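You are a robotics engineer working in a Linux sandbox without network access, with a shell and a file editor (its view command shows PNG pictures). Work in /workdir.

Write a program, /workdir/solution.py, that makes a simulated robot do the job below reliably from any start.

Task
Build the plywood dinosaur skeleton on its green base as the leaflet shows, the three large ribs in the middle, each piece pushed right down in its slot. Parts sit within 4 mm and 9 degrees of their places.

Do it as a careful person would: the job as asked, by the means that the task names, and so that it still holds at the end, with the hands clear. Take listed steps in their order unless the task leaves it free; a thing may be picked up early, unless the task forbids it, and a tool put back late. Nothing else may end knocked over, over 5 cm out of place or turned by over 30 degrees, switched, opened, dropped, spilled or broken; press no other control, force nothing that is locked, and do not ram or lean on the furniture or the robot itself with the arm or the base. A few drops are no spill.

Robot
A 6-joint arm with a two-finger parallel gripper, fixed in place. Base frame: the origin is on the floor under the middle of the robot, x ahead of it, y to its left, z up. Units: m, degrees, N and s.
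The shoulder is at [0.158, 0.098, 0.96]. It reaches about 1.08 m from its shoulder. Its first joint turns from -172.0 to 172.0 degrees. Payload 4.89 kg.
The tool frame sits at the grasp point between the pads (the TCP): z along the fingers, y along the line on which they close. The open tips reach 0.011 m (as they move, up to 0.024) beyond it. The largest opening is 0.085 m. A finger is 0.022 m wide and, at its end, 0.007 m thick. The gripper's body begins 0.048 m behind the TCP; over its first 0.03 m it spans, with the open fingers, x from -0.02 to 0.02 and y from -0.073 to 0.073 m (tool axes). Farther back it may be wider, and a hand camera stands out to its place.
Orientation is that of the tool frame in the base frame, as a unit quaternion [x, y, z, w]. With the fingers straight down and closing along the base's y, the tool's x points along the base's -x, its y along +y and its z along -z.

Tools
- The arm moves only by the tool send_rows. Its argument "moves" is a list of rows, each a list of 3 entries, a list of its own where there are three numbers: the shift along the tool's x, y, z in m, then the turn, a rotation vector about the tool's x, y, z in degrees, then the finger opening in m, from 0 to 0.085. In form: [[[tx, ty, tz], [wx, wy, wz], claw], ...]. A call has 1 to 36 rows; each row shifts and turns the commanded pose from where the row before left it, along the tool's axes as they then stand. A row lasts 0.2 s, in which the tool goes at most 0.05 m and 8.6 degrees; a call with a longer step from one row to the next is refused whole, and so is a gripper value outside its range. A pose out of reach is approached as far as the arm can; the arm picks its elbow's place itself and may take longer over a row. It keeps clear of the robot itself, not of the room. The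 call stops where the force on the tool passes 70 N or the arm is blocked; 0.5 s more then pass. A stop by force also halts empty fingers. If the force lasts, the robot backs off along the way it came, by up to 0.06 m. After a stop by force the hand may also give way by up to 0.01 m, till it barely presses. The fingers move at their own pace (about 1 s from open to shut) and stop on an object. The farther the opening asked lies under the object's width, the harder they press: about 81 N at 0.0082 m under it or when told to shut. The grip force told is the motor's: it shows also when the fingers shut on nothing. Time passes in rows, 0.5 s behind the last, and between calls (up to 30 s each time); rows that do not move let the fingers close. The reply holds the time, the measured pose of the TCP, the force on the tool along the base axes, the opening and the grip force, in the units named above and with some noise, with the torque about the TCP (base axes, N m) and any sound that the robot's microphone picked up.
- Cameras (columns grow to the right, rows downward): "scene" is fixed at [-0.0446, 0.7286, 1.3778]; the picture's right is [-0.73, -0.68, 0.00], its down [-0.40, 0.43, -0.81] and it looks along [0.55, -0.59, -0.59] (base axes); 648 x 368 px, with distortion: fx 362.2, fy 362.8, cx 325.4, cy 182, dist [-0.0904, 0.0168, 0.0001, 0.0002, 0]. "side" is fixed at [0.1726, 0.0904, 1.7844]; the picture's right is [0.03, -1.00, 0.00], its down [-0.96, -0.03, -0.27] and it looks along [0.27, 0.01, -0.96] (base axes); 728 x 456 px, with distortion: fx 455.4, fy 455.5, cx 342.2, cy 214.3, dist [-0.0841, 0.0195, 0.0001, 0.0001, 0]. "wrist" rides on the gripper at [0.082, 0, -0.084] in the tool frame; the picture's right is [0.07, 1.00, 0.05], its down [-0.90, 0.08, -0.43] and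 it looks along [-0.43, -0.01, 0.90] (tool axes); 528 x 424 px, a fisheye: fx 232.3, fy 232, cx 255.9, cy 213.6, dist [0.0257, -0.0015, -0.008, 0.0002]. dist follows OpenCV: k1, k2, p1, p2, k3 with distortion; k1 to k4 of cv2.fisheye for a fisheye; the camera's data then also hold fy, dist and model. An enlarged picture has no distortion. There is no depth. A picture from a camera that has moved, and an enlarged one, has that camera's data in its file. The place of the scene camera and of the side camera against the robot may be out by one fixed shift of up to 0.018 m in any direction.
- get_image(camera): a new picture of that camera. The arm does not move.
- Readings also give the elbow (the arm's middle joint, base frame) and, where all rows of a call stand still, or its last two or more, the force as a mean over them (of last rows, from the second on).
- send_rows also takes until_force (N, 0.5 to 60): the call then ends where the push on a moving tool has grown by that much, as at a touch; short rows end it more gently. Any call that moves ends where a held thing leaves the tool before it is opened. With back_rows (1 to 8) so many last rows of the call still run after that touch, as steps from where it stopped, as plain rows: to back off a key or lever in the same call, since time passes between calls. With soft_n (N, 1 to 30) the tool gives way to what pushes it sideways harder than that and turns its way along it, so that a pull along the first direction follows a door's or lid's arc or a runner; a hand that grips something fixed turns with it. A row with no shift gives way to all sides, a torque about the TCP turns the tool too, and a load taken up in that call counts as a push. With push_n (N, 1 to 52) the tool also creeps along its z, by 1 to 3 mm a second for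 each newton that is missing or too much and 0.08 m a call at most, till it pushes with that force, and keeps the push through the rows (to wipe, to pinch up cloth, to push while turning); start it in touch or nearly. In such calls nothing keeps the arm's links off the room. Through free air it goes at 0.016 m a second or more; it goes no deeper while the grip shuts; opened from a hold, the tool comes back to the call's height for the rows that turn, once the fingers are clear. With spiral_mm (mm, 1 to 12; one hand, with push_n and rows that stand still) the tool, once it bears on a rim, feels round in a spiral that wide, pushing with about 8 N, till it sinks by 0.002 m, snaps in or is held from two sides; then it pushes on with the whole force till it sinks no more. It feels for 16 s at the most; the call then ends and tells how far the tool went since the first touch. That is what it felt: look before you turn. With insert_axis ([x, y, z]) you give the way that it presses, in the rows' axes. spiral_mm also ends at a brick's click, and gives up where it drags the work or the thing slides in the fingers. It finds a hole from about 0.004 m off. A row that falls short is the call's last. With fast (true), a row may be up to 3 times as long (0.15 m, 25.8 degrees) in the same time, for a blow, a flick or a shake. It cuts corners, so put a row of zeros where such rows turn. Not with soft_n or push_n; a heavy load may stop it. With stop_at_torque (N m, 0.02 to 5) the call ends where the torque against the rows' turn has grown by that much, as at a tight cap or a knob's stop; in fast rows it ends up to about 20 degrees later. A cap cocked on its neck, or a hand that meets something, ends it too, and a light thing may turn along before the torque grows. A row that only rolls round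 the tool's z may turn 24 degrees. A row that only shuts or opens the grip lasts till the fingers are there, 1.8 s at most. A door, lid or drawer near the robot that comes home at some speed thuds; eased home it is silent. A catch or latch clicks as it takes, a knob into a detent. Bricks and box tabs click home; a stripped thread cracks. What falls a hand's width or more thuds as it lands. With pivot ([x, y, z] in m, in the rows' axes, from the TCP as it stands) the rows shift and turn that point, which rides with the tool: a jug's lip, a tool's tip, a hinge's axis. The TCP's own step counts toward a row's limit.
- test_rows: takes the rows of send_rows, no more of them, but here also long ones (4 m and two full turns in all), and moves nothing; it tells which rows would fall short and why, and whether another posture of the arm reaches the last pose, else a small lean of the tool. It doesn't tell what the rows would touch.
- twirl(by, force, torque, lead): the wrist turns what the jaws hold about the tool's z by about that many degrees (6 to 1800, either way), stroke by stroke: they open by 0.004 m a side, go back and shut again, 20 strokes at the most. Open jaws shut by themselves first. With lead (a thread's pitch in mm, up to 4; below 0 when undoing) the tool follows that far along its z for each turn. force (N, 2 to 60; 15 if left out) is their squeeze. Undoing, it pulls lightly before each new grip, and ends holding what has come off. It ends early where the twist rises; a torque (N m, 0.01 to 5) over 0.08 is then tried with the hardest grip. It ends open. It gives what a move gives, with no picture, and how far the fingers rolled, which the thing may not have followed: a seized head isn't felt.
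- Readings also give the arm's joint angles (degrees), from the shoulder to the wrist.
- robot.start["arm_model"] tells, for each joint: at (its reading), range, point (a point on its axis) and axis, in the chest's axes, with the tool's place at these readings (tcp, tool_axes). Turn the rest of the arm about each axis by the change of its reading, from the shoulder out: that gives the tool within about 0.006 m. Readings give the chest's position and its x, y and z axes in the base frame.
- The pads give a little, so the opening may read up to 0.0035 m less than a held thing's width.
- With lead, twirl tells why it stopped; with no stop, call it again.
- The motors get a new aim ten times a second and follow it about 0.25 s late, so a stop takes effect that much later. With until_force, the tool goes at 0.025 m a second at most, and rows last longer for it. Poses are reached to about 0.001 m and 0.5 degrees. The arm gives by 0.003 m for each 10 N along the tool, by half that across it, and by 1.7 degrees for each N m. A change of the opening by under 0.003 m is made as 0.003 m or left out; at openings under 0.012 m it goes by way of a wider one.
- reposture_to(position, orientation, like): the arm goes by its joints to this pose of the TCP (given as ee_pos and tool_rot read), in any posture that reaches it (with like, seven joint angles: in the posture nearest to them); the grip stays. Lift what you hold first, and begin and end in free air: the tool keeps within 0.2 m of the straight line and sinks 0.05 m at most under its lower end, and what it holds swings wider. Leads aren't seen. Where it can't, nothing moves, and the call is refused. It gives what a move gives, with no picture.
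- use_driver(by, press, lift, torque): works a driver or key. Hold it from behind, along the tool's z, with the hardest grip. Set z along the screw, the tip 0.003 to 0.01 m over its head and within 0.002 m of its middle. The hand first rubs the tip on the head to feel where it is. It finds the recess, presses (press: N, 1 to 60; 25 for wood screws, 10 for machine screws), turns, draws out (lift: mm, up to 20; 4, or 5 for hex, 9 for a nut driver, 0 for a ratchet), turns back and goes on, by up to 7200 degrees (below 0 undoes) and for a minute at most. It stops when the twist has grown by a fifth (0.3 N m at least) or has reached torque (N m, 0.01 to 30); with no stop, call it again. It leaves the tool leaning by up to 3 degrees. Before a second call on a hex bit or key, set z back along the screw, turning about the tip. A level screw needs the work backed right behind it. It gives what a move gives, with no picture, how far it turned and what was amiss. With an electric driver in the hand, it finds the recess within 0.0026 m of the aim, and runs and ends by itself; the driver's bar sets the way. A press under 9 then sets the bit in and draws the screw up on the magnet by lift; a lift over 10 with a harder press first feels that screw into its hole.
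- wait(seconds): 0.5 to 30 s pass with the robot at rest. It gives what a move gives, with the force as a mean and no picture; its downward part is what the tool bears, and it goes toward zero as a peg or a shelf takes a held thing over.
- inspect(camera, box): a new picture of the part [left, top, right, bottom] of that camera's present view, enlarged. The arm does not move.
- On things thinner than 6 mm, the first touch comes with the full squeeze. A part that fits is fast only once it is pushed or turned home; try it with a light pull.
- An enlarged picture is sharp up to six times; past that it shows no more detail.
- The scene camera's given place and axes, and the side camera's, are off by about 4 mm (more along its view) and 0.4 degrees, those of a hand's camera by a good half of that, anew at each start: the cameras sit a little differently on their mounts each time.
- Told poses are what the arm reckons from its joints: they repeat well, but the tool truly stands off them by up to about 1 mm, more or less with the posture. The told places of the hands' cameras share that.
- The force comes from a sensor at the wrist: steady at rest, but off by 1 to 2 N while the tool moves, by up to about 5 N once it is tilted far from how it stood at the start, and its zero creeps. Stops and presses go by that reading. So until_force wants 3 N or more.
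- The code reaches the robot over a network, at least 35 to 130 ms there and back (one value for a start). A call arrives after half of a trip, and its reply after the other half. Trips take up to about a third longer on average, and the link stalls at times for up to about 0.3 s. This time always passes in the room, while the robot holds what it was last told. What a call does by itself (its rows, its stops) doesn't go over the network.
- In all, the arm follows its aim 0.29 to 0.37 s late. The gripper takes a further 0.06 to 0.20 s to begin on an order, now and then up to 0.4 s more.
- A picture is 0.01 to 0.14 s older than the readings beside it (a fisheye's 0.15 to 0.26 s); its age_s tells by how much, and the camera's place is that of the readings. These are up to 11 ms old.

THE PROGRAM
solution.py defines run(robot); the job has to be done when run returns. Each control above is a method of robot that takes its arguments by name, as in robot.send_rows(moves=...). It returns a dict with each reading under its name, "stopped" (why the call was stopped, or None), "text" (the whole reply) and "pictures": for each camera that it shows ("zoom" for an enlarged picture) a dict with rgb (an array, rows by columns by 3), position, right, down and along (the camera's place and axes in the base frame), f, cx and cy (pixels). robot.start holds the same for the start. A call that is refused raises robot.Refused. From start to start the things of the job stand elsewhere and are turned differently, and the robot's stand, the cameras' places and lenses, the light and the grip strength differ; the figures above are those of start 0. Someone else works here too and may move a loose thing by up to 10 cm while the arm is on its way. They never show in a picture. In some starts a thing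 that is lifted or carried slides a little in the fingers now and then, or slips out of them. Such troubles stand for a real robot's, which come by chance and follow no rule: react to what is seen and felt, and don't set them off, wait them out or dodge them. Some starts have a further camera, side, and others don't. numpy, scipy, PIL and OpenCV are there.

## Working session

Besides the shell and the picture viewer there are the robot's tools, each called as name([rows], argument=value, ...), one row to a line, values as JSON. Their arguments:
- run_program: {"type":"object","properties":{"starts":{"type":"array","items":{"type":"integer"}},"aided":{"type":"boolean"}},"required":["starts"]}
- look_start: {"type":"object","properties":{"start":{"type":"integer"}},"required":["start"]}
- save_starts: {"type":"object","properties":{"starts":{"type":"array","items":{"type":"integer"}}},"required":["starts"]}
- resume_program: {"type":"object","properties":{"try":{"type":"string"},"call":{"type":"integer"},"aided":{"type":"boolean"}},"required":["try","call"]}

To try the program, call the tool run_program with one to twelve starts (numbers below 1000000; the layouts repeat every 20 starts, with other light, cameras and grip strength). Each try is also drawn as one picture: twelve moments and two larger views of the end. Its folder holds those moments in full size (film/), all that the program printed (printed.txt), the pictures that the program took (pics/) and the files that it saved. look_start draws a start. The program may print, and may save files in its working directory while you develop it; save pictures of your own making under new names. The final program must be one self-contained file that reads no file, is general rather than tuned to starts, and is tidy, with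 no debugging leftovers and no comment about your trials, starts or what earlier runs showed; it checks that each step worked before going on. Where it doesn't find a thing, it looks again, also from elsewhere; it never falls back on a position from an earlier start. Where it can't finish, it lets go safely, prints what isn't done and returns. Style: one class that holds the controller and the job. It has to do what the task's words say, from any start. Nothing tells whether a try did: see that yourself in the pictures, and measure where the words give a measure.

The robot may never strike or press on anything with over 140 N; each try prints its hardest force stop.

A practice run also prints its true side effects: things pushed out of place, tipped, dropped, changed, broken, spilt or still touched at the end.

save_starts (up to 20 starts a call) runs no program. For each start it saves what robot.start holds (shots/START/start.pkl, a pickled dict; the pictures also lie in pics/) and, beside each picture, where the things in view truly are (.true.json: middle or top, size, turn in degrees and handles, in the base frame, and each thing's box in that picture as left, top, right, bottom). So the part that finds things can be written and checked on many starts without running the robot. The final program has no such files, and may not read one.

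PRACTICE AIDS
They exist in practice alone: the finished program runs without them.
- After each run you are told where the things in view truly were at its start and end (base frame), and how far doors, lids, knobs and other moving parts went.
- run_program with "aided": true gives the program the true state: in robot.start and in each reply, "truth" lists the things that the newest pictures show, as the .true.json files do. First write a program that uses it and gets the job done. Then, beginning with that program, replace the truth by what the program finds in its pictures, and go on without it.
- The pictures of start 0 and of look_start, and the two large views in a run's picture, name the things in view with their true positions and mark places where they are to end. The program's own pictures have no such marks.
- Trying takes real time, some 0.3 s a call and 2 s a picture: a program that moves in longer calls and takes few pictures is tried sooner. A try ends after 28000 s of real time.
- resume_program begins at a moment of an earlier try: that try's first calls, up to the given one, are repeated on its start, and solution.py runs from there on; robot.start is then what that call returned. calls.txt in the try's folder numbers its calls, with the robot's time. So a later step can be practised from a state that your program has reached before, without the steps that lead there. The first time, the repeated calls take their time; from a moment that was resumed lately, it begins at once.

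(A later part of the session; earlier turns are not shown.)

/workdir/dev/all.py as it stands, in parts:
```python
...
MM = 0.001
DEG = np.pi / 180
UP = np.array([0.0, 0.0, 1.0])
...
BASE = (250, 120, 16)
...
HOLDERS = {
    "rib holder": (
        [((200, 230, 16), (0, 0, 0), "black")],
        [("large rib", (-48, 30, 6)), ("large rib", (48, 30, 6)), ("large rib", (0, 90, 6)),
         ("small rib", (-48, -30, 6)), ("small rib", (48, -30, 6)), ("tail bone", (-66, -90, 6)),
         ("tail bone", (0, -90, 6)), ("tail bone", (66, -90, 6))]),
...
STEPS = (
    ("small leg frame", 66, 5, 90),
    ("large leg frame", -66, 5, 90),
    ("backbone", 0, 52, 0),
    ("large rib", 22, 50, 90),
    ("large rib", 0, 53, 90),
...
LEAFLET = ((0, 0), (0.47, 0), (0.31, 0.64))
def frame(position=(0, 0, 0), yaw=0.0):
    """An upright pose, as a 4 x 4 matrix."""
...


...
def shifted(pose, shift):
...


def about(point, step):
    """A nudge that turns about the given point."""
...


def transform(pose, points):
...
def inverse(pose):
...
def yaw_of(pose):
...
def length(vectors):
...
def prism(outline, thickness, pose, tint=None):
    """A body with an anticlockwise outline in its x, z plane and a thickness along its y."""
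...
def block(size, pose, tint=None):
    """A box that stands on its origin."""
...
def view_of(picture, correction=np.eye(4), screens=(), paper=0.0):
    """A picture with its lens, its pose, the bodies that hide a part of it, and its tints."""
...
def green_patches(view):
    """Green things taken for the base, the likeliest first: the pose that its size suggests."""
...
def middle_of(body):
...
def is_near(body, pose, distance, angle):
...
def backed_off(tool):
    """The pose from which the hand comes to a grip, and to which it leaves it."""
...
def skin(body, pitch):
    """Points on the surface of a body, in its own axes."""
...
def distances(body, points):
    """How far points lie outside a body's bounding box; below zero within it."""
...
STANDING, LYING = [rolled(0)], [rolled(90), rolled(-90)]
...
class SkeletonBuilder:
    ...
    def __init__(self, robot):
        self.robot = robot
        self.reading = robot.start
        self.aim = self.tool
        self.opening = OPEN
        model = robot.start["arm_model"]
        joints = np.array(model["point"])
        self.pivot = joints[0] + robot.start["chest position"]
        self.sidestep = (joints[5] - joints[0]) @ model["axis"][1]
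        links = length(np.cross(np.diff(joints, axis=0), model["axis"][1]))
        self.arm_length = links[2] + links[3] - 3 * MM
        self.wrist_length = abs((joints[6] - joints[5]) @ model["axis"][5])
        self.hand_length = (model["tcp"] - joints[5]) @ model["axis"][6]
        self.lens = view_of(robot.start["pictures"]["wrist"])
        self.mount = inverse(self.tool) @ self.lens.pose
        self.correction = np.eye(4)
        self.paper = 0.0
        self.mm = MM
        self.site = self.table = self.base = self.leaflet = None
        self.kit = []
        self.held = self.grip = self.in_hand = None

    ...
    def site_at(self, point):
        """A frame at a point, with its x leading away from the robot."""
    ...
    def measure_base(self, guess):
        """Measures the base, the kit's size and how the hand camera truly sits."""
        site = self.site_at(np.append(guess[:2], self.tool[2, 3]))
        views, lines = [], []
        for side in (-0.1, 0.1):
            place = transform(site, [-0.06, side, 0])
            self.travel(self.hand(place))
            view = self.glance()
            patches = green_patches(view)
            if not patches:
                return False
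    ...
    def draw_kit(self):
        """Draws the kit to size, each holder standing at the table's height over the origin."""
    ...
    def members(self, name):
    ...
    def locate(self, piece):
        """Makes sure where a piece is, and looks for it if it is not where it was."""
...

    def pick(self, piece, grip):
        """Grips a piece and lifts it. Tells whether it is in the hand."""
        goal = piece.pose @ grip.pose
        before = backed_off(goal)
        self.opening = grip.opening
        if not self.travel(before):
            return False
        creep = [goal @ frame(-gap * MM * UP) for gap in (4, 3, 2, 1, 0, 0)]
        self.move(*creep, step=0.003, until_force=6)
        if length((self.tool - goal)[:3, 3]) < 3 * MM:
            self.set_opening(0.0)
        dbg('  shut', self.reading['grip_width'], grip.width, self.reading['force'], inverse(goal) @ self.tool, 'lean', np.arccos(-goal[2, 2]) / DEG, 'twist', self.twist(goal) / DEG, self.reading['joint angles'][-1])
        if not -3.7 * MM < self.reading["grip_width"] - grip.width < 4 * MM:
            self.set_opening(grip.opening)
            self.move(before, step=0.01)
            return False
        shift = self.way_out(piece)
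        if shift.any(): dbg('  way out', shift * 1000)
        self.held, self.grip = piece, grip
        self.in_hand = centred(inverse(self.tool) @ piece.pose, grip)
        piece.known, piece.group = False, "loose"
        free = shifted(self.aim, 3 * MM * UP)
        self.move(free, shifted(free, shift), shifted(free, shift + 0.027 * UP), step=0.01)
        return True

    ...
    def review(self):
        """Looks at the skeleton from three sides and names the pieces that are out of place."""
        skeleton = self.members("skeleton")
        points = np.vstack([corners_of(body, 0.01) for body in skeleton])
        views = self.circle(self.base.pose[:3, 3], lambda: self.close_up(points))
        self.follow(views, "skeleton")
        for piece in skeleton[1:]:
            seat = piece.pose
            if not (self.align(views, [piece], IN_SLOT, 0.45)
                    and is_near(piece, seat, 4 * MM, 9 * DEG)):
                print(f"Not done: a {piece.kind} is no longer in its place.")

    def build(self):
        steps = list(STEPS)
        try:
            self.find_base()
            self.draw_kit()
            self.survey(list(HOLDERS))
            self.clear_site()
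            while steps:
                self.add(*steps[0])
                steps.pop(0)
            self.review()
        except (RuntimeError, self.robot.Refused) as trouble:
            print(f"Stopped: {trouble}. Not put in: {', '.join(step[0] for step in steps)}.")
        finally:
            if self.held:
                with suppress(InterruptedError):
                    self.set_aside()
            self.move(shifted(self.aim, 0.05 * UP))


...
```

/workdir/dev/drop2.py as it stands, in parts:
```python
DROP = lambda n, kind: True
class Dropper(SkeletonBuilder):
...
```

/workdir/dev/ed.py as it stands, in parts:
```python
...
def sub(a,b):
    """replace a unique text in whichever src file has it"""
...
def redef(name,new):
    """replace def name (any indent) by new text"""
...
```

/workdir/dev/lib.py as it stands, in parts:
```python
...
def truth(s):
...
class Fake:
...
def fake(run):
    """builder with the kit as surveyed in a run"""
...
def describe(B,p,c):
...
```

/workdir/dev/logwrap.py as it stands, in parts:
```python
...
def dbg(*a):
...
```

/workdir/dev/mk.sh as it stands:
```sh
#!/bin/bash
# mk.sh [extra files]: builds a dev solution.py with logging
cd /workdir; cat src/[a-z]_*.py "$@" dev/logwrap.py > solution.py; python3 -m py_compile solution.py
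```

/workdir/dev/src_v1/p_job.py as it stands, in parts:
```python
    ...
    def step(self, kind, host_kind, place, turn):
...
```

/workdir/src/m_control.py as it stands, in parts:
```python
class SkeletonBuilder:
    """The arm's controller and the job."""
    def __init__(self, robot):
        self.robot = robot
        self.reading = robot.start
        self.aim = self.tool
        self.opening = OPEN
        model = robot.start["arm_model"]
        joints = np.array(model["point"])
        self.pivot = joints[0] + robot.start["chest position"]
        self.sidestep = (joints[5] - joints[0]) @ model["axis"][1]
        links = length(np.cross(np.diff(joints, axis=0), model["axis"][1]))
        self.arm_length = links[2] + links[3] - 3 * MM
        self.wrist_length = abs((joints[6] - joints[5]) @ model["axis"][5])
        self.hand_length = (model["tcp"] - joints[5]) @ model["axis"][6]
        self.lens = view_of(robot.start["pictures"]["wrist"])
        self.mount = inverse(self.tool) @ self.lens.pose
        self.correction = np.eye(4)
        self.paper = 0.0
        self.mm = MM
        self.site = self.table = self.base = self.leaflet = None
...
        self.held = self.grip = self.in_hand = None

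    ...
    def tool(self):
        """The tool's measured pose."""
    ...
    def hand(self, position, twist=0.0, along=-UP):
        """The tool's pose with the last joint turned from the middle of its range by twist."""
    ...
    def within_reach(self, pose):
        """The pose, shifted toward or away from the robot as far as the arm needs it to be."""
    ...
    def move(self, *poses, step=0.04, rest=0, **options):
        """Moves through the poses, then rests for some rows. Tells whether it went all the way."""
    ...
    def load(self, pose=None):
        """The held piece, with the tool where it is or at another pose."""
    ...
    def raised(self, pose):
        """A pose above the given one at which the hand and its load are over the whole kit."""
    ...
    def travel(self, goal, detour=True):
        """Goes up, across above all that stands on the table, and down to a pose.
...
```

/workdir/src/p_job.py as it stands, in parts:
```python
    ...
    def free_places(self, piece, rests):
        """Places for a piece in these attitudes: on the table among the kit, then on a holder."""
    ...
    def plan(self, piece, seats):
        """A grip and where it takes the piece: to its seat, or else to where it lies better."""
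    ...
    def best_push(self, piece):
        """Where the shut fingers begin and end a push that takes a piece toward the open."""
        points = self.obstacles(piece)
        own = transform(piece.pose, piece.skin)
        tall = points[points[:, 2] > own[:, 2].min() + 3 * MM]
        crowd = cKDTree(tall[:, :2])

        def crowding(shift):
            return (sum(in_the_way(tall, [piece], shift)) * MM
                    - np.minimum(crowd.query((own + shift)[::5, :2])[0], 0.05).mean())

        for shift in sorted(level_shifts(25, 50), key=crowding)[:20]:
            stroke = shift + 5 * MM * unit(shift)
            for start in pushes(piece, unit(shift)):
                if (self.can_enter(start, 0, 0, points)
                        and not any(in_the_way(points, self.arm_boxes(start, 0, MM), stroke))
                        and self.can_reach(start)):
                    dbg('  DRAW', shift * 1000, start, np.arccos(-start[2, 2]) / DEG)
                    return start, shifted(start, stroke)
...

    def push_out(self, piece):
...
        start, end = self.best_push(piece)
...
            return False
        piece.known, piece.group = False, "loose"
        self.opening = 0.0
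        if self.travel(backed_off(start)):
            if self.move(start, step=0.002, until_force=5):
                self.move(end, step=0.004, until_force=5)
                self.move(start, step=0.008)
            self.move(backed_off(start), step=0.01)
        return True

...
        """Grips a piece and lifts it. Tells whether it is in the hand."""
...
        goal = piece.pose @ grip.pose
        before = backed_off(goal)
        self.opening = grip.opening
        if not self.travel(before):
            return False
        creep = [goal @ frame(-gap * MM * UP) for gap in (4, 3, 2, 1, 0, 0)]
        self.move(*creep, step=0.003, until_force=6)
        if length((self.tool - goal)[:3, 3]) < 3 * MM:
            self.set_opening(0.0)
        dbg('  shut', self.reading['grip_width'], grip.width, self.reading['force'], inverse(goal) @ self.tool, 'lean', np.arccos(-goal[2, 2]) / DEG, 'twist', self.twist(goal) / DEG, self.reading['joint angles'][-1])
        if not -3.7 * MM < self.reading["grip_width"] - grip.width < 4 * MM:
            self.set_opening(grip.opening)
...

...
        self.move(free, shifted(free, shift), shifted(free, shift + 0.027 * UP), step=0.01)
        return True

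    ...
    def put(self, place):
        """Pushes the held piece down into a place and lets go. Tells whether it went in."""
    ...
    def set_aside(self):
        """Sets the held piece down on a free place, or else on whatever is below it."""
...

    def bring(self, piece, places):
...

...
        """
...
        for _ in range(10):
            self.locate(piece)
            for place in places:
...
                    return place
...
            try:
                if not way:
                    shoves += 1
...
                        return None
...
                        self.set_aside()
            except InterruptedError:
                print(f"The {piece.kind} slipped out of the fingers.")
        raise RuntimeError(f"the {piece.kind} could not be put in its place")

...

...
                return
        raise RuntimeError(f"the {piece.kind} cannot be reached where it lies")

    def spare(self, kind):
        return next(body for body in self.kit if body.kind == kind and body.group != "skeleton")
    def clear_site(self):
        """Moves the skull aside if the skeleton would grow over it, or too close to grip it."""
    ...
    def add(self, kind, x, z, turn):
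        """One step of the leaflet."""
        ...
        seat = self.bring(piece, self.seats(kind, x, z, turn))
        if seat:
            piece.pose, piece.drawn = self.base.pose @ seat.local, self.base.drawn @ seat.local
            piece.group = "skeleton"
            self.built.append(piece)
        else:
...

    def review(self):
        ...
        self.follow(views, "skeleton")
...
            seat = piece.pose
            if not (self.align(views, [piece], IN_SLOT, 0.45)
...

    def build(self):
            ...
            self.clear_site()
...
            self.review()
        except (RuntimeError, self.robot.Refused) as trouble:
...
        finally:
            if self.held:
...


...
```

```bash
cd /workdir/dev && python3 - <<'EOF'
from ed import *
sub('''        self.kit = []
''','''        self.kit, self.built = [], []
''')
sub('''        raise RuntimeError(f"the {piece.kind} cannot be reached where it lies")
''','''        return None, None
''')
redef('push_out','''
    def push_out(self, piece):
        """Pushes a piece out of a place where it cannot be gripped. Tells whether it got at it."""
        start, end = self.best_push(piece)
        if start is None:
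            return False
        piece.known, piece.group = False, "loose"
        self.opening = 0.0
        if self.travel(backed_off(start)):
            if self.move(start, step=0.002, until_force=5):
                self.move(end, step=0.004, until_force=5)
                self.move(start, step=0.008)
            self.move(backed_off(start), step=0.01)
        return True
''')
sub('''    def pick(self, piece, grip):
        """Grips a piece and lifts it. Tells whether it is in the hand."""
        goal = piece.pose @ grip.pose
''','''    def pick(self, piece, way):
        """Grips a piece and lifts it. Tells whether it is in the hand."""
        grip = way.grip
        goal = piece.pose @ grip.pose
''')
sub('''        free = shifted(self.aim, 3 * MM * UP)
''','''
        # A piece that has fallen askew into a slot is wedged there until it is turned square.
        askew = yaw_of(way.pose @ inverse(piece.pose)) * is_near(piece, way.pose, 0.05, 25 * DEG)
        free = about(middle_of(piece), [0, 0, 3 * MM, 0, 0, askew]) @ self.aim
''')
redef('bring','''
    def bring(self, piece, places):
        """Puts a piece in one of the places, and tries again until it is seen there.

        Gives that place, or None if the hand cannot get at the piece.
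        """
        set_down, shoves = False, 0
        for _ in range(10):
            self.locate(piece)
            for place in places:
                if set_down and is_near(piece, place.host.pose @ place.local, 3 * MM, 6 * DEG):
                    return place
            way, set_down = self.plan(piece, places), False
            try:
                if not way:
                    shoves += 1
                    if shoves > 2 or not self.push_out(piece):
                        return None
                elif self.pick(piece, way):
                    set_down = self.put(way.place)
                    if not set_down:
                        self.set_aside()
            except InterruptedError:
                print(f"The {piece.kind} slipped out of the fingers.")
        raise RuntimeError(f"the {piece.kind} could not be put in its place")

    def dig_out(self, piece):
        """Takes the last pieces off the skeleton, until one that fell under them is free."""
        def stand_aside(body):
            body.group = "loose"
            return self.bring(body, self.free_places(body, STANDING)[:72])

        while len(self.built) > 3 and distances(self.base, middle_of(piece)) < 0.04:
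            dbg('DIG', self.built[-1].kind, len(self.robot.log))
            if stand_aside(self.built.pop()) and stand_aside(piece):
                return
        raise RuntimeError(f"the {piece.kind} cannot be reached where it lies")
''')
sub('''        piece.pose, piece.drawn = self.base.pose @ seat.local, self.base.drawn @ seat.local
        piece.group = "skeleton"
''','''        if seat:
            piece.pose, piece.drawn = self.base.pose @ seat.local, self.base.drawn @ seat.local
            piece.group = "skeleton"
            self.built.append(piece)
        else:
            self.dig_out(piece)
''')
sub('''        steps = list(STEPS)
''','')
sub('''            while steps:
                self.add(*steps[0])
                steps.pop(0)
''','''            while len(self.built) < len(STEPS):
                self.add(*STEPS[len(self.built)])
''')
sub('''            print(f"Stopped: {trouble}. Not put in: {', '.join(step[0] for step in steps)}.")
''','''            missing = ", ".join(step[0] for step in STEPS[len(self.built):])
            print(f"Stopped: {trouble}. Not put in: {missing}.")
''')
sub('''        for piece in skeleton[1:]:
''','''        for piece in self.built:
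''')
EOF
cat res.py
```

```text
RES = ('024_start10', 880)
def run(robot):
    import pickle
    S = [s for s in pickle.load(open(f'/workdir/runs/{RES[0]}/states.pkl', 'rb')) if s[0] <= RES[1]][-1]
    now, robot.start = robot.start, pickle.load(open(f'/workdir/runs/{RES[0]}/log.pkl', 'rb'))[0][2]
    B = SkeletonBuilder(robot)
    vars(B).update(pickle.loads(S[3]))
    B.reading = robot.wait(seconds=0.5); B.aim = B.tool
    n = len(B.members('skeleton')) - 1 + sum('lost' in b.kind for b in B.kit)
    B.add(*STEPS[n])
    print('added', STEPS[n])
```

```bash
cd /workdir/dev && cat > res.py <<'EOF'

RES = ('034_start2', 246)
def run(robot):
    import pickle
    S = [s for s in pickle.load(open(f'/workdir/runs/{RES[0]}/states.pkl', 'rb')) if s[0] <= RES[1]][-1]
    now, robot.start = robot.start, pickle.load(open(f'/workdir/runs/{RES[0]}/log.pkl', 'rb'))[0][2]
    B = SkeletonBuilder(robot)
    vars(B).update(pickle.loads(S[3]))
    B.reading = robot.wait(seconds=0.5); B.aim = B.tool
    xs = np.array([s[1] + 1000 * (s[0] == 'backbone') for s in STEPS])
    B.built = sorted(B.members('skeleton')[1:], key=lambda b: np.abs(xs - b.drawn[0, 3] / B.mm - 1000 * (b.kind == 'backbone')).argmin())
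    n = len(B.built)
    while len(B.built) <= n:
        B.add(*STEPS[len(B.built)])
    print('added', STEPS[n])
EOF
cat > setres.sh <<'EOF'
#!/bin/bash
cd /workdir; sed -i "s/^RES = .*/RES = ('$1', $2)/" dev/res.py; dev/mk.sh dev/res.py
EOF
chmod +x setres.sh; ./setres.sh 034_start2 246
```

```text
(no output)
```

resume_program(try="034_start2", call=245, aided=true)

```text
start 2: the program ran to its end; ended at 702 s after 53 calls; force stops 0; side effects: dn rib4 is still touched; picture: runs/035_start2/film.png
truly, at the start (base frame, m): small leg frame middle [0.257, 0.614, 0.795], turned 135.0 degrees; large leg frame middle [0.297, 0.654, 0.8], turned 135.0 degrees; large rib middle [0.647, 0.156, 0.789], turned 118.0 degrees; large rib middle [0.689, 0.076, 0.789], turned 118.0 degrees; large rib middle [0.718, 0.142, 0.789], turned 118.0 degrees; small rib middle [0.597, 0.13, 0.78], turned 118.0 degrees; small rib middle [0.639, 0.049, 0.78], turned 118.0 degrees; tail bone middle [0.539, 0.118, 0.764], turned 118.0 degrees; tail bone middle [0.568, 0.063, 0.764], turned 118.0 degrees; tail bone middle [0.597, 0.008, 0.764], turned 118.0 degrees; neck frill middle [0.217, 0.574, 0.781], turned 135.0 degrees; horn piece middle [0.218, 0.493, 0.77], turned 135.0 degrees; dinosaur skull middle [0.092, 0.523, 0.76], turned 134.0 degrees; dinosaur backbone middle [0.347, 0.246, 0.786], turned -61.0 degrees; skeleton base middle [0.439, 0.359, 0.745], turned -67.0 degrees; leaflet middle [0.621, 0.518, 0.879], turned -52.0 degrees
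truly, at the end (base frame, m): small leg frame middle [0.414, 0.416, 0.794], turned 23.0 degrees; large leg frame middle [0.464, 0.302, 0.799], turned 23.0 degrees; large rib middle [0.479, 0.265, 0.902], turned 30.0 degrees; large rib middle [0.469, 0.284, 0.906], turned 30.0 degrees; large rib middle [0.46, 0.302, 0.909], turned 30.0 degrees; small rib middle [0.49, 0.248, 0.905], turned 30.0 degrees; small rib middle [0.455, 0.321, 0.934], turned 23.0 degrees; tail bone middle [0.539, 0.118, 0.764], turned 118.0 degrees; tail bone middle [0.568, 0.063, 0.764], turned 118.0 degrees; tail bone middle [0.597, 0.008, 0.764], turned 118.0 degrees; neck frill middle [0.217, 0.574, 0.781], turned 135.0 degrees; horn piece middle [0.218, 0.493, 0.77], turned 135.0 degrees; dinosaur skull middle [0.092, 0.523, 0.76], turned 134.0 degrees; dinosaur backbone middle [0.467, 0.284, 0.897], turned 119.0 degrees; skeleton base middle [0.439, 0.359, 0.745], turned -67.0 degrees; backbone holder middle [0.347, 0.247, 0.777], turned -61.0 degrees
Traceback (most recent call last):
  File "solution.py", line 1791, in run
    try: _run(w)
         ~~~~^^^
  File "solution.py", line 1776, in run
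    B.add(*STEPS[len(B.built)])
    ~~~~~^^^^^^^^^^^^^^^^^^^^^^
  File "solution.py", line 1722, in add
    seat = self.bring(piece, self.seats(kind, x, z, turn))
  File "solution.py", line 1675, in bring
    set_down = self.put(way.place)
  File "solution.py", line 1614, in put
    raise RuntimeError("the skeleton no longer looks as it was built")
RuntimeError: the skeleton no longer looks as it was built
```

```bash
cd /workdir/dev && python3 - <<'EOF'
from ed import *
sub('''        askew = yaw_of(way.pose @ inverse(piece.pose)) * is_near(piece, way.pose, 0.05, 25 * DEG)
''','''        askew = sum(yaw_of(pose @ inverse(piece.pose)) * is_near(piece, pose, 0.05, 25 * DEG)
                    for pose in (way.pose, way.pose @ frame(yaw=np.pi)))
''')
EOF
./setres.sh 034_start2 246
```

```text
(no output)
```

resume_program(try="034_start2", call=245, aided=true)

```text
start 2: the program ran to its end; ended at 615 s after 20 calls; force stops 0; side effects: none; picture: runs/036_start2/film.png
truly, at the start (base frame, m): small leg frame middle [0.257, 0.614, 0.795], turned 135.0 degrees; large leg frame middle [0.297, 0.654, 0.8], turned 135.0 degrees; large rib middle [0.647, 0.156, 0.789], turned 118.0 degrees; large rib middle [0.689, 0.076, 0.789], turned 118.0 degrees; large rib middle [0.718, 0.142, 0.789], turned 118.0 degrees; small rib middle [0.597, 0.13, 0.78], turned 118.0 degrees; small rib middle [0.639, 0.049, 0.78], turned 118.0 degrees; tail bone middle [0.539, 0.118, 0.764], turned 118.0 degrees; tail bone middle [0.568, 0.063, 0.764], turned 118.0 degrees; tail bone middle [0.597, 0.008, 0.764], turned 118.0 degrees; neck frill middle [0.217, 0.574, 0.781], turned 135.0 degrees; horn piece middle [0.218, 0.493, 0.77], turned 135.0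 degrees; dinosaur skull middle [0.092, 0.523, 0.76], turned 134.0 degrees; dinosaur backbone middle [0.347, 0.246, 0.786], turned -61.0 degrees; skeleton base middle [0.439, 0.359, 0.745], turned -67.0 degrees; leaflet middle [0.621, 0.518, 0.879], turned -52.0 degrees
truly, at the end (base frame, m): small leg frame middle [0.414, 0.416, 0.794], turned 23.0 degrees; large leg frame middle [0.464, 0.302, 0.799], turned 23.0 degrees; large rib middle [0.431, 0.378, 0.831], turned -156.0 degrees; large rib middle [0.439, 0.359, 0.834], turned -157.0 degrees; large rib middle [0.448, 0.34, 0.835], turned -157.0 degrees; small rib middle [0.423, 0.397, 0.836], turned -156.0 degrees; small rib middle [0.456, 0.321, 0.843], turned 23.0 degrees; tail bone middle [0.539, 0.118, 0.764], turned 118.0 degrees; tail bone middle [0.568, 0.063, 0.764], turned 118.0 degrees; tail bone middle [0.597, 0.008, 0.764], turned 118.0 degrees; neck frill middle [0.217, 0.574, 0.781], turned 135.0 degrees; horn piece middle [0.218, 0.493, 0.77], turned 135.0 degrees; dinosaur skull middle [0.092, 0.523, 0.76], turned 134.0 degrees; dinosaur backbone middle [0.44, 0.358, 0.824], turned -67.0 degrees; skeleton base middle [0.439, 0.359, 0.745], turned -67.0 degrees; backbone holder middle [0.347, 0.247, 0.777], turned -61.0 degrees
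added ('small rib', -44, 73, 90)
```

```bash
cd /workdir/dev; ./setres.sh 034_start7 336
```

```text
(no output)
```

resume_program(try="034_start7", call=335, aided=true)

```text
start 7: the program ran to its end; ended at 1310 s after 279 calls; force stops 0; side effects: none; picture: runs/037_start7/film.png
truly, at the start (base frame, m): small leg frame middle [0.147, 0.708, 0.797], turned 132.0 degrees; large leg frame middle [0.194, 0.75, 0.802], turned 132.0 degrees; large rib middle [0.637, 0.305, 0.79], turned 137.0 degrees; large rib middle [0.711, 0.236, 0.79], turned 137.0 degrees; large rib middle [0.717, 0.316, 0.79], turned 137.0 degrees; small rib middle [0.594, 0.258, 0.78], turned 137.0 degrees; small rib middle [0.668, 0.189, 0.78], turned 137.0 degrees; tail bone middle [0.537, 0.225, 0.762], turned 137.0 degrees; tail bone middle [0.588, 0.178, 0.762], turned 137.0 degrees; tail bone middle [0.639, 0.13, 0.762], turned 137.0 degrees; neck frill middle [0.1, 0.666, 0.781], turned 132.0 degrees; horn piece middle [0.096, 0.575, 0.769], turned 132.0 degrees; dinosaur skull middle [0.303, 0.859, 0.758], turned 165.0 degrees; dinosaur backbone middle [0.312, 0.39, 0.787], turned -35.0 degrees; rib holder middle [0.653, 0.247, 0.741], turned -43.0 degrees; backbone holder middle [0.311, 0.391, 0.777], turned -35.0 degrees
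truly, at the end (base frame, m): small leg frame middle [0.364, 0.545, 0.796], turned 51.0 degrees; large leg frame middle [0.472, 0.458, 0.801], turned 51.0 degrees; large rib middle [0.401, 0.516, 0.837], turned 51.0 degrees; large rib middle [0.419, 0.501, 0.84], turned 51.0 degrees; large rib middle [0.437, 0.487, 0.841], turned 51.0 degrees; small rib middle [0.382, 0.531, 0.842], turned 52.0 degrees; small rib middle [0.668, 0.189, 0.78], turned 137.0 degrees; tail bone middle [0.537, 0.225, 0.762], turned 137.0 degrees; tail bone middle [0.588, 0.178, 0.762], turned 137.0 degrees; tail bone middle [0.639, 0.13, 0.762], turned 137.0 degrees; neck frill middle [0.1, 0.666, 0.781], turned 132.0 degrees; horn piece middle [0.096, 0.575, 0.769], turned 132.0 degrees; dinosaur skull middle [0.303, 0.859, 0.758], turned 165.0 degrees; dinosaur backbone middle [0.419, 0.501, 0.829], turned -39.0 degrees; skeleton base middle [0.418, 0.501, 0.741], turned -39.0 degrees; leaflet middle [0.541, 0.681, 0.864], turned -46.0 degrees
added ('small rib', 44, 65, 90)
```

```bash
cd /workdir; python3 dev/rep.py 037 | grep -v "cloud\|poses" | cut -c1-170 | head -60
```

```text
== 037_start7 steps 5 added ('small rib', 44, 65, 90)
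   1: FOUND small rib 0.897 <397.7 485.0 794.7 | -53.2 108.5 31.9>
   1: DIG large rib 14
   1: FOUND small rib 0.9143 <397.6 485.3 794.2 | -53.3 108.8 31.9>
   1: DIG large rib 45
   1: FOUND small rib 0.9226 <397.7 485.3 794.4 | -53.4 108.9 31.9>
   1: DIG large rib 76
   1: fit backbone holder 3 0.6577 <-0.1 -0.2 -0.0 | -0.0 -0.0 0.1>
   1: fit backbone holder 3 0.6403 <-0.1 -0.3 0.0 | 0.0 -0.0 0.1>
   1: fit backbone holder 3 0.6577 <-0.1 -0.2 -0.0 | -0.0 -0.0 0.1>
   1: FOUND small rib 0.9354 <397.8 485.2 794.1 | -53.3 108.6 31.8>
   1: plan flat w6 at[-28  32] l13/47 f3.0 c25
   1: shut 0.0065 0.006321 [0.2, -0.1, -0.1] <0.9 0.2 -0.1 | 0.1 0.1 0.0> lean 13.23 twist 8.408 -8.4
   1: way out [38.302, 32.139, 0.0]
   1: FOUND small rib 0.9353 <410.4 275.0 737.3 | -75.2 59.1 -59.0>
   1: plan up w65 at[ 0 22] l45/45 f4.0 c11
   1: shut 0.0654 0.06531 [0.7, 0.0, -0.4] <-0.0 0.6 -0.8 | -0.1 0.1 0.1> lean 45.02 twist -3.231 3.3
```

```bash
cd /workdir/dev; ./setres.sh 030_start6 1168
```

```text
(no output)
```

resume_program(try="030_start6", call=1167, aided=true)

```text
start 6: the program ran to its end; ended at 1885 s after 529 calls; force stops 0; side effects: none; picture: runs/038_start6/film.png
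truly, at the start (base frame, m): small leg frame middle [0.615, 0.358, 0.81], turned 94.0 degrees; large leg frame middle [0.675, 0.362, 0.815], turned 94.0 degrees; large rib middle [0.751, -0.286, 0.804], turned 114.0 degrees; large rib middle [0.79, -0.374, 0.804], turned 114.0 degrees; large rib middle [0.826, -0.305, 0.804], turned 114.0 degrees; small rib middle [0.696, -0.31, 0.794], turned 114.0 degrees; small rib middle [0.735, -0.399, 0.794], turned 114.0 degrees; tail bone middle [0.633, -0.319, 0.777], turned 114.0 degrees; tail bone middle [0.66, -0.379, 0.777], turned 114.0 degrees; tail bone middle [0.687, -0.44, 0.777], turned 114.0 degrees; neck frill middle [0.554, 0.354, 0.795], turned 94.0 degrees; horn piece middle [0.498, 0.288, 0.783], turned 94.0 degrees; dinosaur skull middle [0.458, 0.494, 0.772], turned -8.0 degrees; dinosaur backbone middle [0.546, -0.026, 0.8], turned -76.0 degrees; backbone holder middle [0.546, -0.025, 0.79], turned -76.0 degrees; skeleton base middle [0.697, 0.032, 0.757], turned -89.0 degrees
truly, at the end (base frame, m): small leg frame middle [0.694, 0.112, 0.809], turned -1.0 degrees; large leg frame middle [0.691, -0.021, 0.814], turned 179.0 degrees; large rib middle [0.693, 0.067, 0.848], turned -1.0 degrees; large rib middle [0.693, 0.045, 0.851], turned -2.0 degrees; large rib middle [0.692, 0.023, 0.852], turned 179.0 degrees; small rib middle [0.694, 0.089, 0.853], turned -2.0 degrees; small rib middle [0.735, -0.399, 0.794], turned 114.0 degrees; tail bone middle [0.633, -0.319, 0.777], turned 114.0 degrees; tail bone middle [0.66, -0.379, 0.777], turned 114.0 degrees; tail bone middle [0.687, -0.44, 0.777], turned 114.0 degrees; neck frill middle [0.554, 0.354, 0.795], turned 94.0 degrees; horn piece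 middle [0.498, 0.288, 0.783], turned 94.0 degrees; dinosaur skull middle [0.458, 0.494, 0.772], turned -8.0 degrees; dinosaur backbone middle [0.693, 0.044, 0.84], turned -92.0 degrees; skeleton base middle [0.692, 0.045, 0.757], turned -91.0 degrees; leaflet middle [0.91, 0.096, 0.888], turned -80.0 degrees
added ('small rib', 44, 65, 90)
```

```bash
cd /workdir; python3 dev/rep.py 038 | grep -v "cloud\|poses\|fit backbone h" | cut -c1-170 | head -60
```

```text
== 038_start6 steps 3 added ('small rib', 44, 65, 90)
   1: FOUND small rib 0.8698 <706.7 -78.5 769.3 | 17.4 -118.2 -118.4>
   1: DRAW [4.341, 24.62, 0.0] <666.9 -104.2 788.9 | -122.6 32.8 -16.7> 54
   1: fit base 7 0.2594 <1.2 -2.8 -0.0 | 0.0 -0.0 0.4>
   1: fit base 7 0.948 <12.6 -2.7 -0.1 | -0.0 -0.0 0.4>
   1: FOUND small rib 0.8815 <707.1 -81.9 769.2 | 20.2 -116.8 -117.1>
   1: DRAW [23.492, -8.551, 0.0] <648.8 -69.1 788.7 | -122.6 32.8 -16.7> 54
   1: FOUND small rib 0.8874 <723.4 -78.2 769.0 | 29.4 -110.4 -110.8>
   1: DIG large rib 50
   1: FOUND small rib 0.8951 <723.4 -78.3 769.2 | -87.8 -23.2 23.5>
   1: DRAW [-23.492, -8.551, 0.0] <763.8 -63.2 788.7 | 38.7 -144.3 -73.5> 54
   1: fit base 6 0.9609 <-0.9 7.6 0.1 | -0.0 -0.0 -2.8>
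   1: FOUND small rib 0.8735 <710.4 -81.3 769.1 | -87.8 -22.0 22.3>
   1: DRAW [23.492, -8.551, 0.0] <718.9 -66.6 794.3 | -36.4 -136.0 -13.3> 40
   1: FOUND small rib 0.9061 <733.0 -81.4 769.4 | 36.3 -105.4 -106.0>
   1: plan flat w8 at[20  2] l36/36 f9.2 c24
   1: shut 0.0085 0.007852 [1.0, -1.7, -0.2] <-0.2 0.7 -0.4 | 0.3 0.1 -0.0> lean 36.02 twist -0.6032 0.6
   1: way out [19.151, -16.07, 0.0]
   1: FOUND small rib 0.9545 <569.8 169.6 752.6 | 75.7 -57.6 -58.1>
   1: plan up w62 at[ 0 21] l36/54 f4.0 c11
   1: shut 0.0623 0.06247 [-1.5, -1.2, 4.8] <0.1 0.4 -1.2 | 0.1 -0.1 -0.1> lean 35.72 twist 13.56 -13.6
```

```bash
cd /workdir; grep -l "^MOVED" runs/0[123]*/dbg.txt; for d in runs/03[123]_*; do echo -n "$(basename $d) "; grep "^table\|^rib holder\|^leg holder\|^backbone holder" $d/dbg.txt | awk '{printf "%s ", ($1=="table"? $2" "$3" "$4 : $3)}'; echo; done; dev/mk.sh dev/drop2.py
```

```text
runs/013_start13/dbg.txt
runs/016_start0/dbg.txt
runs/018_start2/dbg.txt
runs/034_start2/dbg.txt
031_start100 0.9145 0.9261 0.8107 0.7309 <437.6 554.0 
031_start101 0.9172 0.9313 0.8238 0.7194 <286.8 852.5 
031_start102 0.9252 0.8934 0.8353 0.7878 <91.7 522.6 
031_start104 0.8986 0.8972 0.789 0.743 <604.1 120.5 
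031_start105 0.8898 0.8992 0.7751 0.7689 <355.7 860.1 
031_start107 0.8765 0.9128 0.8216 0.7463 <301.9 858.2 
032_start108 0.8858 0.9095 0.8088 0.8092 <514.5 565.2 
032_start109 0.9015 0.9194 0.8444 0.7748 <94.7 676.7 
032_start110 0.8877 0.9186 0.8231 0.7581 <264.5 820.0 
032_start111 0.8807 0.9011 0.8144 0.749 <283.7 416.2 
032_start112 0.9358 0.9215 0.8043 0.7441 <241.7 656.3 
032_start113 0.8725 0.9327 0.7995 0.8029 <257.0 547.5 
033_start103 0.9077 0.9396 0.8323 0.7812 <226.0 334.1 
033_start106 0.8866 0.9265 0.8059 0.7265 <458.1 493.0 
033_start114 0.8977 0.898 0.7831 0.7891 <80.0 518.1 
033_start115 0.9193 0.8992 0.8015 0.7718 <250.5 814.6 
033_start116 0.8922 0.8704 0.824 0.8008 <379.4 444.2 
033_start117 0.8813 0.8837 0.8448 0.8165 <574.5 370.3 
033_start118 0.8993 0.8978 0.8155 0.7906 <342.3 435.6 
033_start119 0.9122 0.927 0.8189 0.7927 <348.0 367.9 
```

```bash
cd /workdir/dev; cat > t44.py <<'EOF'
# layout statistics in the base's frame
from lib import *
for d in sorted(glob.glob('/workdir/runs/03[123]_*'),key=lambda d:int(d.split('start')[1])):
    run=d.split('/')[-1]; B=fake(run); S=inverse(B.site)
    def rel(p): q=S@p; return f'{q[0,3]*1000:5.0f}{q[1,3]*1000:5.0f}{yaw_of(q)/DEG:5.0f} |'
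    r=B.base.pose[:2,3]-B.pivot[:2]
    print(run[-3:],f'r{length(r):.2f} a{np.arctan2(r[1],r[0])/DEG:3.0f} y{yaw_of(S@B.base.pose)/DEG:4.0f} |',*[rel(B.members(g)[0].pose) for g in HOLDERS],rel(B.leaflet.pose),round(B.leaflet.thickness,2))
EOF
python3 t44.py
cat > t45.py <<'EOF'
from lib import *
for s in range(40):
    st=pickle.load(open(f'/workdir/shots/{s}/start.pkl','rb')); t=[t for t in truth(s) if t['name']=='skeleton base'][0]['centre']
    print(s,*[(c[:2],[round(float(length(p[:2,3]-t[:2])),2) for p in green_patches(view_of(st['pictures'][c]))]) for c in st['pictures']])
EOF
python3 t45.py | tr -d "'" | head -40
```

```text
100 r0.50 a 29 y 103 |     9 -369  -80 |   -95  301  -91 |  -156    4   98 |   100  298   61 |   154   26   -0 | 0.4
101 r0.63 a 52 y  78 |   -89 -307 -118 |   -27  316  -97 |  -172   18   74 |   184  340   67 |    96   50  -10 | 0.42
102 r0.52 a 43 y  70 |   -27 -326 -106 |    15  309  -89 |  -144  -18   75 |  -139  358  -91 |   143   -3   -6 | 0.46
103 r0.45 a 38 y 118 |    78 -370  -81 |     4  311  -98 |  -136 -106   94 |  -117  158    8 |   151   33    8 | 0.42
104 r0.46 a  9 y  97 |   120 -351  -97 |  -107  351  -84 |  -149 -115   93 |    98   36   95 |   138    6    6 | 0.43
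105 r0.63 a 48 y  77 |    -9 -340  -92 |    25  386  -93 |  -164  -13   85 |   200  360  128 |   150  -12   -3 | 0.41
106 r0.64 a  3 y  89 |    27 -376  -69 |   -96  329  -89 |  -154  -50  101 |  -216  472  170 |   114   38    7 | 0.45
107 r0.62 a 54 y  87 |   -70 -338  -97 |   -20  348 -103 |  -153   23   90 |   223  302  -70 |   125   23  -11 | 0.42
108 r0.60 a 35 y 104 |   -12 -361  -84 |    19  389 -100 |  -143   75   98 |    91  207   61 |   150   -9   -1 | 0.44
109 r0.54 a 38 y  93 |   -32 -364  -64 |   -16  332 -100 |  -166   37   94 |   -92  511   21 |   146   -1    1 | 0.39
110 r0.60 a 59 y  61 |   -58 -305  -99 |   -10  315  -84 |  -154    8   87 |   207  246  -29 |   127  -30   -9 | 0.44
111 r0.49 a 23 y  76 |     5 -353 -113 |    88  346  -86 |  -138  -23   90 |  -120  297  121 |   132  -49    2 | 0.4
112 r0.47 a 45 y  78 |    47 -339 -110 |   -41  281  -82 |  -154  -19   91 |   121  336  -86 |   145   13    5 | 0.42
113 r0.59 a 52 y  78 |   -60 -329  -83 |    -3  358 -103 |  -147  -19   79 |   -41  184  179 |   149   44   -4 | 0.42
114 r0.57 a 50 y  79 |   -21 -327  -97 |    -1  341  -95 |  -139   -2   85 |  -156  317 -101 |   142   14   -1 | 0.46
115 r0.66 a 64 y  63 |  -136 -338  -88 |    28  357 -104 |  -158   29   75 |   158  183 -154 |   131  -47  -13 | 0.44
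116 r0.56 a 14 y  91 |  -120 -376 -105 |    27  302  -94 |  -145   18   86 |  -140  351  -85 |   123  -28   -9 | 0.44
117 r0.55 a 19 y  79 |   -39 -353 -105 |   -20  353  -91 |  -128   16   79 |    57  179   30 |   149   66   -8 | 0.41
118 r0.61 a 37 y  79 |   -29 -379 -113 |    52  371  -93 |  -131  -58   85 |  -122  174  -29 |   109  -18   -2 | 0.39
119 r0.56 a 40 y  95 |    90 -329 -106 |   -87  335 -101 |  -142  -78  103 |   -99   94   97 |   126   24    1 | 0.43Traceback (most recent call last):
  File "/workdir/dev/t45.py", line 3, in <module>
    st=pickle.load(open(f'/workdir/shots/{s}/start.pkl','rb')); t=[t for t in truth(s) if t['name']=='skeleton base'][0]['centre']
                                                                  ~~~~~~~~~~~~~~~~~~~~~~~~~~~~~~~~~~~~~~~~~~~~~~~~~~~^^^
IndexError: list index out of range
```

```bash
cd /workdir/dev; sed -i "s/t=\[t for t in truth(s) if t\['name'\]=='skeleton base'\]\[0\]\['centre'\]/t=calib(glob.glob(f'\/workdir\/runs\/03[123]_start{100+s%20}')[0].split('\/')[-1]).base[:3,3]/" t45.py; python3 t45.py | tr -d "'" | awk '{printf "%s   ", $0; if (NR%2==0) print ""}'
cat > t46.py <<'EOF'
# random layouts: does the planner find plain ways for all steps?
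from lib import *
import multiprocessing as mp, lib
lib.dbg=lambda *a:None
def one(seed):
    R=np.random.default_rng(seed); U=R.uniform
    while True:
        B=SkeletonBuilder(Fake(pickle.load(open(f'/workdir/shots/{seed%40}/start.pkl','rb')))); B.mm=U(.92,1.09)*MM
        r,a=U(.44,.68),U(0,66)*DEG
        B.base=block(np.array(BASE)*B.mm,frame([*(B.pivot[:2]+r*np.array([np.cos(a),np.sin(a)])),U(.73,.752)],a+U(58,122)*DEG),'green'); B.site=B.site_at(B.base.pose[:3,3]); B.draw_kit()
        T=B.site@frame(yaw=U(-14,14)*DEG); T[2,3]=0
        P={'rib holder':(U(-60,60),U(-385,-300),U(-115,-65)),'leg holder':(U(-60,60),U(280,390),U(-105,-75)),'backbone holder':(U(-172,-125),U(-115,80),U(72,108)),'table':(U(-220,225),U(-100,520),U(0,360))}
        for g,(x,y,w) in P.items():
            for b in B.members(g): b.pose=T@frame([x*MM,y*MM,0],w*DEG)@b.drawn; b.known=True
        w=U(.39,.47); B.leaflet=prism(np.array(LEAFLET)*w,w,B.site@frame([U(.09,.155),U(-.06,.07),0],U(-14,10)*DEG),'white')
        G=[np.vstack([transform(b.pose,b.skin[::3])[:,:2] for b in m]) for m in [B.members(g) for g in (*HOLDERS,'skeleton')]+[[B.leaflet]]]
        if all(cKDTree(G[i]).query(G[j])[0].min()>0.015 for i in range(6) for j in range(i)) and length(np.vstack(G)-B.pivot[:2]).min()>0.29: break
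    out=[]; t0=time.time()
    def bring(piece,places):
        way=B.plan(piece,places)
        if not way: out.append(piece.kind+' NONE'); return places[0]
        ok=any(way.place is p for p in places)
        if way.grip.flaw or not ok: out.append(piece.kind+' '+describe(B,piece,way)+('' if ok else ' ELSEWHERE'))
        B.held,B.in_hand=piece,inverse(way.grip.pose); piece.known=False; B.opening=0; B.reading['grip_width']=way.grip.width
        g=B.raised(way.pose@way.grip.pose); d=length((B.within_reach(g)-g)[:3,3])
        if d>0.003: out.append(f'{piece.kind} hover {d*1000:.0f}')
        B.held=None; piece.known=True; piece.pose=way.pose
        return way.place if ok else places[0]
    B.bring=bring
    B.clear_site()
    for s in STEPS: B.add(*s)
    return seed,round(r,2),round(yaw_of(inverse(B.site)@B.base.pose)/DEG),np.round(P['table']).astype(int).tolist(),round(time.time()-t0),out
if __name__=='__main__':
    n=0
    with mp.Pool() as p:
        for res in p.imap(one,range(int(sys.argv[1]),int(sys.argv[2]))):
            n+=1
            if [o for o in res[-1] if not (o.startswith('skull') and 'l0/0' in o and 'ELSE' not in o)]: print(*res)
    print(n,'done')
EOF
nproc; OMP_NUM_THREADS=1 timeout 560 python3 t46.py 0 100 | cut -c1-260
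```

```text
0 (sc, [0.01, 2.54, 3.25]) (wr, [0.01, 2.14, 2.38]) (si, [0.02, 2.63, 2.22])   1 (sc, [0.02, 2.91, 5.28]) (wr, [0.02, 2.18, 3.13]) (si, [0.03, 5.75])   
2 (sc, [0.01, 2.38, 4.44]) (wr, [0.0, 0.92, 0.74]) (si, [0.15])   3 (sc, [0.02, 2.81, 4.7]) (wr, [0.0, 2.17, 2.05]) (si, [0.04, 3.85, 3.34])   
4 (sc, [0.04, 2.65, 6.83]) (wr, [0.02, 2.14, 4.46]) (si, [0.03, 3.04, 4.12])   5 (sc, [0.1, 2.94, 1.98]) (wr, [0.03, 1.42, 3.64]) (si, [0.45, 2.72, 2.84])   
6 (sc, [0.05, 2.82, 3.03]) (wr, [0.0, 1.58, 1.74]) (si, [0.16, 5.2, 3.47])   7 (sc, [0.07, 2.65, 2.66]) (wr, [0.03, 2.26, 3.78]) (si, [0.01, 2.09, 6.71])   
8 (sc, [0.05, 2.52, 2.72]) (wr, [0.06, 3.26, 4.96]) (si, [0.0, 2.61, 2.22])   9 (sc, [0.03, 10.3]) (wr, [0.0, 1.59, 1.37]) (si, [0.01, 1.96])   
10 (sc, [0.02, 2.58, 5.34]) (wr, [0.01, 1.15, 1.69]) (si, [0.01, 2.83, 5.1])   11 (sc, [0.03, 2.69, 2.81]) (wr, [0.01, 1.02, 1.16]) (si, [0.02, 2.45, 3.9])   
12 (sc, [0.01, 2.73, 4.33]) (wr, [0.01, 2.21, 5.18]) (si, [0.01, 1.92, 2.09])   13 (sc, [0.08, 2.5, 6.74]) (wr, [0.03, 2.33, 11.68]) (si, [0.02, 2.66, 4.99])   
14 (sc, [0.07, 3.17, 12.6]) (wr, [0.01, 2.35, 2.23]) (si, [0.08, 3.1, 6.95])   15 (sc, [0.13, 3.51, 3.76]) (wr, [0.02, 1.09, 2.25]) (si, [0.01, 2.53, 3.01])   
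16 (sc, [0.15, 3.44, 5.39]) (wr, [0.01, 0.96, 1.94]) (si, [0.35, 0.97, 3.05])   17 (sc, [0.07, 3.3, 5.71]) (wr, [0.03, 1.96, 2.61]) (si, [0.14, 1.33, 4.31])   
18 (sc, [0.0, 3.24]) (wr, [0.01, 1.32, 1.13]) (si, [0.23, 6.75, 4.88])   19 (sc, [0.03, 2.53, 5.36]) (wr, [0.03, 2.06, 3.28]) (si, [0.01, 2.48, 2.12])   
20 (sc, [0.01, 3.28, 5.93]) (wr, [0.01, 1.41, 1.79]) (si, [0.01, 2.7, 2.76])   21 (sc, [0.01, 2.84, 19.85]) (wr, [0.01, 1.5, 2.31]) (si, [0.4, 4.09, 7.23])   
22 (sc, [0.03, 4.34, 4.73]) (wr, [0.01, 1.27, 3.21]) (si, [0.01, 2.11, 2.94])   23 (sc, [0.02, 2.49, 3.34]) (wr, [0.01, 1.6, 2.15]) (si, [0.01, 2.58, 3.21])   
24 (sc, [0.06, 2.49, 2.41]) (wr, [0.0, 1.29, 1.08]) (si, [0.1, 2.88, 3.2])   25 (sc, [0.11, 2.92, 6.94]) (wr, [0.01, 1.65, 2.5]) (si, [0.04, 3.4, 4.24])   
26 (sc, [0.02, 4.06, 3.41]) (wr, [0.09, 0.59, 1.3]) (si, [0.0, 3.12, 2.95])   27 (sc, [0.05, 2.68, 3.0]) (wr, [0.01, 1.38, 1.3]) (si, [0.07, 3.21, 4.56])   
28 (sc, [0.04, 2.48, 2.85]) (wr, [0.0, 1.19, 1.05]) (si, [0.01, 0.96, 1.24])   29 (sc, [0.02]) (wr, [0.01, 1.43, 1.72]) (si, [0.01, 2.29, 1.28])   
30 (sc, [0.02, 2.68, 7.64]) (wr, [0.01, 1.35, 1.16]) (si, [0.04, 2.37, 2.67])   31 (sc, [0.03, 4.01, 11.19]) (wr, [0.02, 1.29, 1.58]) (si, [0.01, 2.44, 3.61])   
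32 (sc, [0.01, 2.89, 6.27]) (wr, [0.01, 1.31, 2.13]) (si, [1.67, 6.4, 12.04])   33 (sc, [0.09, 2.55, 2.6]) (wr, [0.01, 1.27, 1.11]) (si, [0.0, 5.4])   
34 (sc, [0.03, 5.37, 9.16]) (wr, [0.03, 4.98, 5.07]) (si, [0.02, 2.4, 2.09])   35 (sc, [0.11, 2.17, 1.97]) (wr, [0.04, 1.1, 1.66]) (si, [0.02, 2.04, 1.98])   
36 (sc, [0.07, 2.69, 7.19]) (wr, [0.0, 0.97, 2.73]) (si, [0.32, 3.24, 3.45])   37 (sc, [0.09, 3.66, 5.03]) (wr, [0.04, 1.23, 1.35]) (si, [0.02, 3.02, 3.89])   
38 (sc, [0.03, 3.32, 6.81]) (wr, [0.0, 1.37, 2.0]) (si, [0.11, 2.85, 3.94])   39 (sc, [0.01, 2.71, 2.91]) (wr, [0.0, 3.4, 5.41]) (si, [0.02, 2.53, 2.05])   
2
5 0.6 75 [223, 457, 288] 32 ['skull up w74 at[-10  34] l19/19 f2.8 c7 ELSEWHERE']
6 0.55 107 [222, 418, 21] 2 ['horn piece seat w6 at[-18  32] l0/0 f0.7 c1']
7 0.66 70 [217, 365, 42] 3 ['skull seat w20 at[-5 21] l15/15 f0.1 c1']
17 0.59 120 [183, 503, 100] 8 ['skull up w65 at[-9 30] l19/19 f3.9 c5']
26 0.68 78 [184, 461, 158] 3 ['skull seat w17 at[-9 22] l15/15 f0.1 c2']
27 0.51 113 [46, 503, 20] 2 ['horn piece seat w6 at[-21  38] l0/0 f0.8 c1']
34 0.49 118 [-61, 156, 170] 2 ['horn piece seat w6 at[-18  31] l0/0 f0.7 c1']
40 0.65 95 [199, 486, 281] 28 ['large leg frame seat w6 at[13 93] l15/15 f0.8 c2', 'skull up w72 at[-10  34] l28/28 f3.9 c10 ELSEWHERE']
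56 0.66 69 [198, 510, 316] 3 ['skull seat w18 at[-13  23] l15/15 f0.3 c2']
84 0.52 73 [-180, 4, 62] 3 ['tail bone seat w6 at[ 0 40] l0/0 f2.7 c3']
98 0.67 76 [-164, 491, 211] 2 ['tail bone seat w6 at[ 0 39] l0/0 f2.7 c3']
100 done
```

```bash
cd /workdir/dev && python3 - <<'EOF'
from ed import *
sub('''self.site_at(np.append(guess[:2], self.tool[2, 3]))''','''self.site_at(np.append(guess[:2], self.robot.start["ee_pos"][2]))''')
for f in ('drop.py','drop2.py'):
    s=open(f).read()
    a=s.index('    def pick(')
    s=s[:a]+'''    def pick(self, piece, way):
        self.piece = piece
        return super().pick(piece, way)
    def add(self, kind, *a):
        if self.n == 0: self.rng = np.random.default_rng(int(self.mm * 1e9) % 1000)
        self.armed = len(self.built) >= self.n and DROP(len(self.built) + 1, kind)
        self.n = max(self.n, len(self.built) + 1)
        super().add(kind, *a)
def run(robot):
    Dropper(robot).build()
_print = print
def print(*a, **k):
    if k or 'slipped' not in a[0]: _print(*a, **k)
'''
    open(f,'w').write(s)
EOF
cd ..; dev/mk.sh dev/drop2.py
```

```text
(no output)
```

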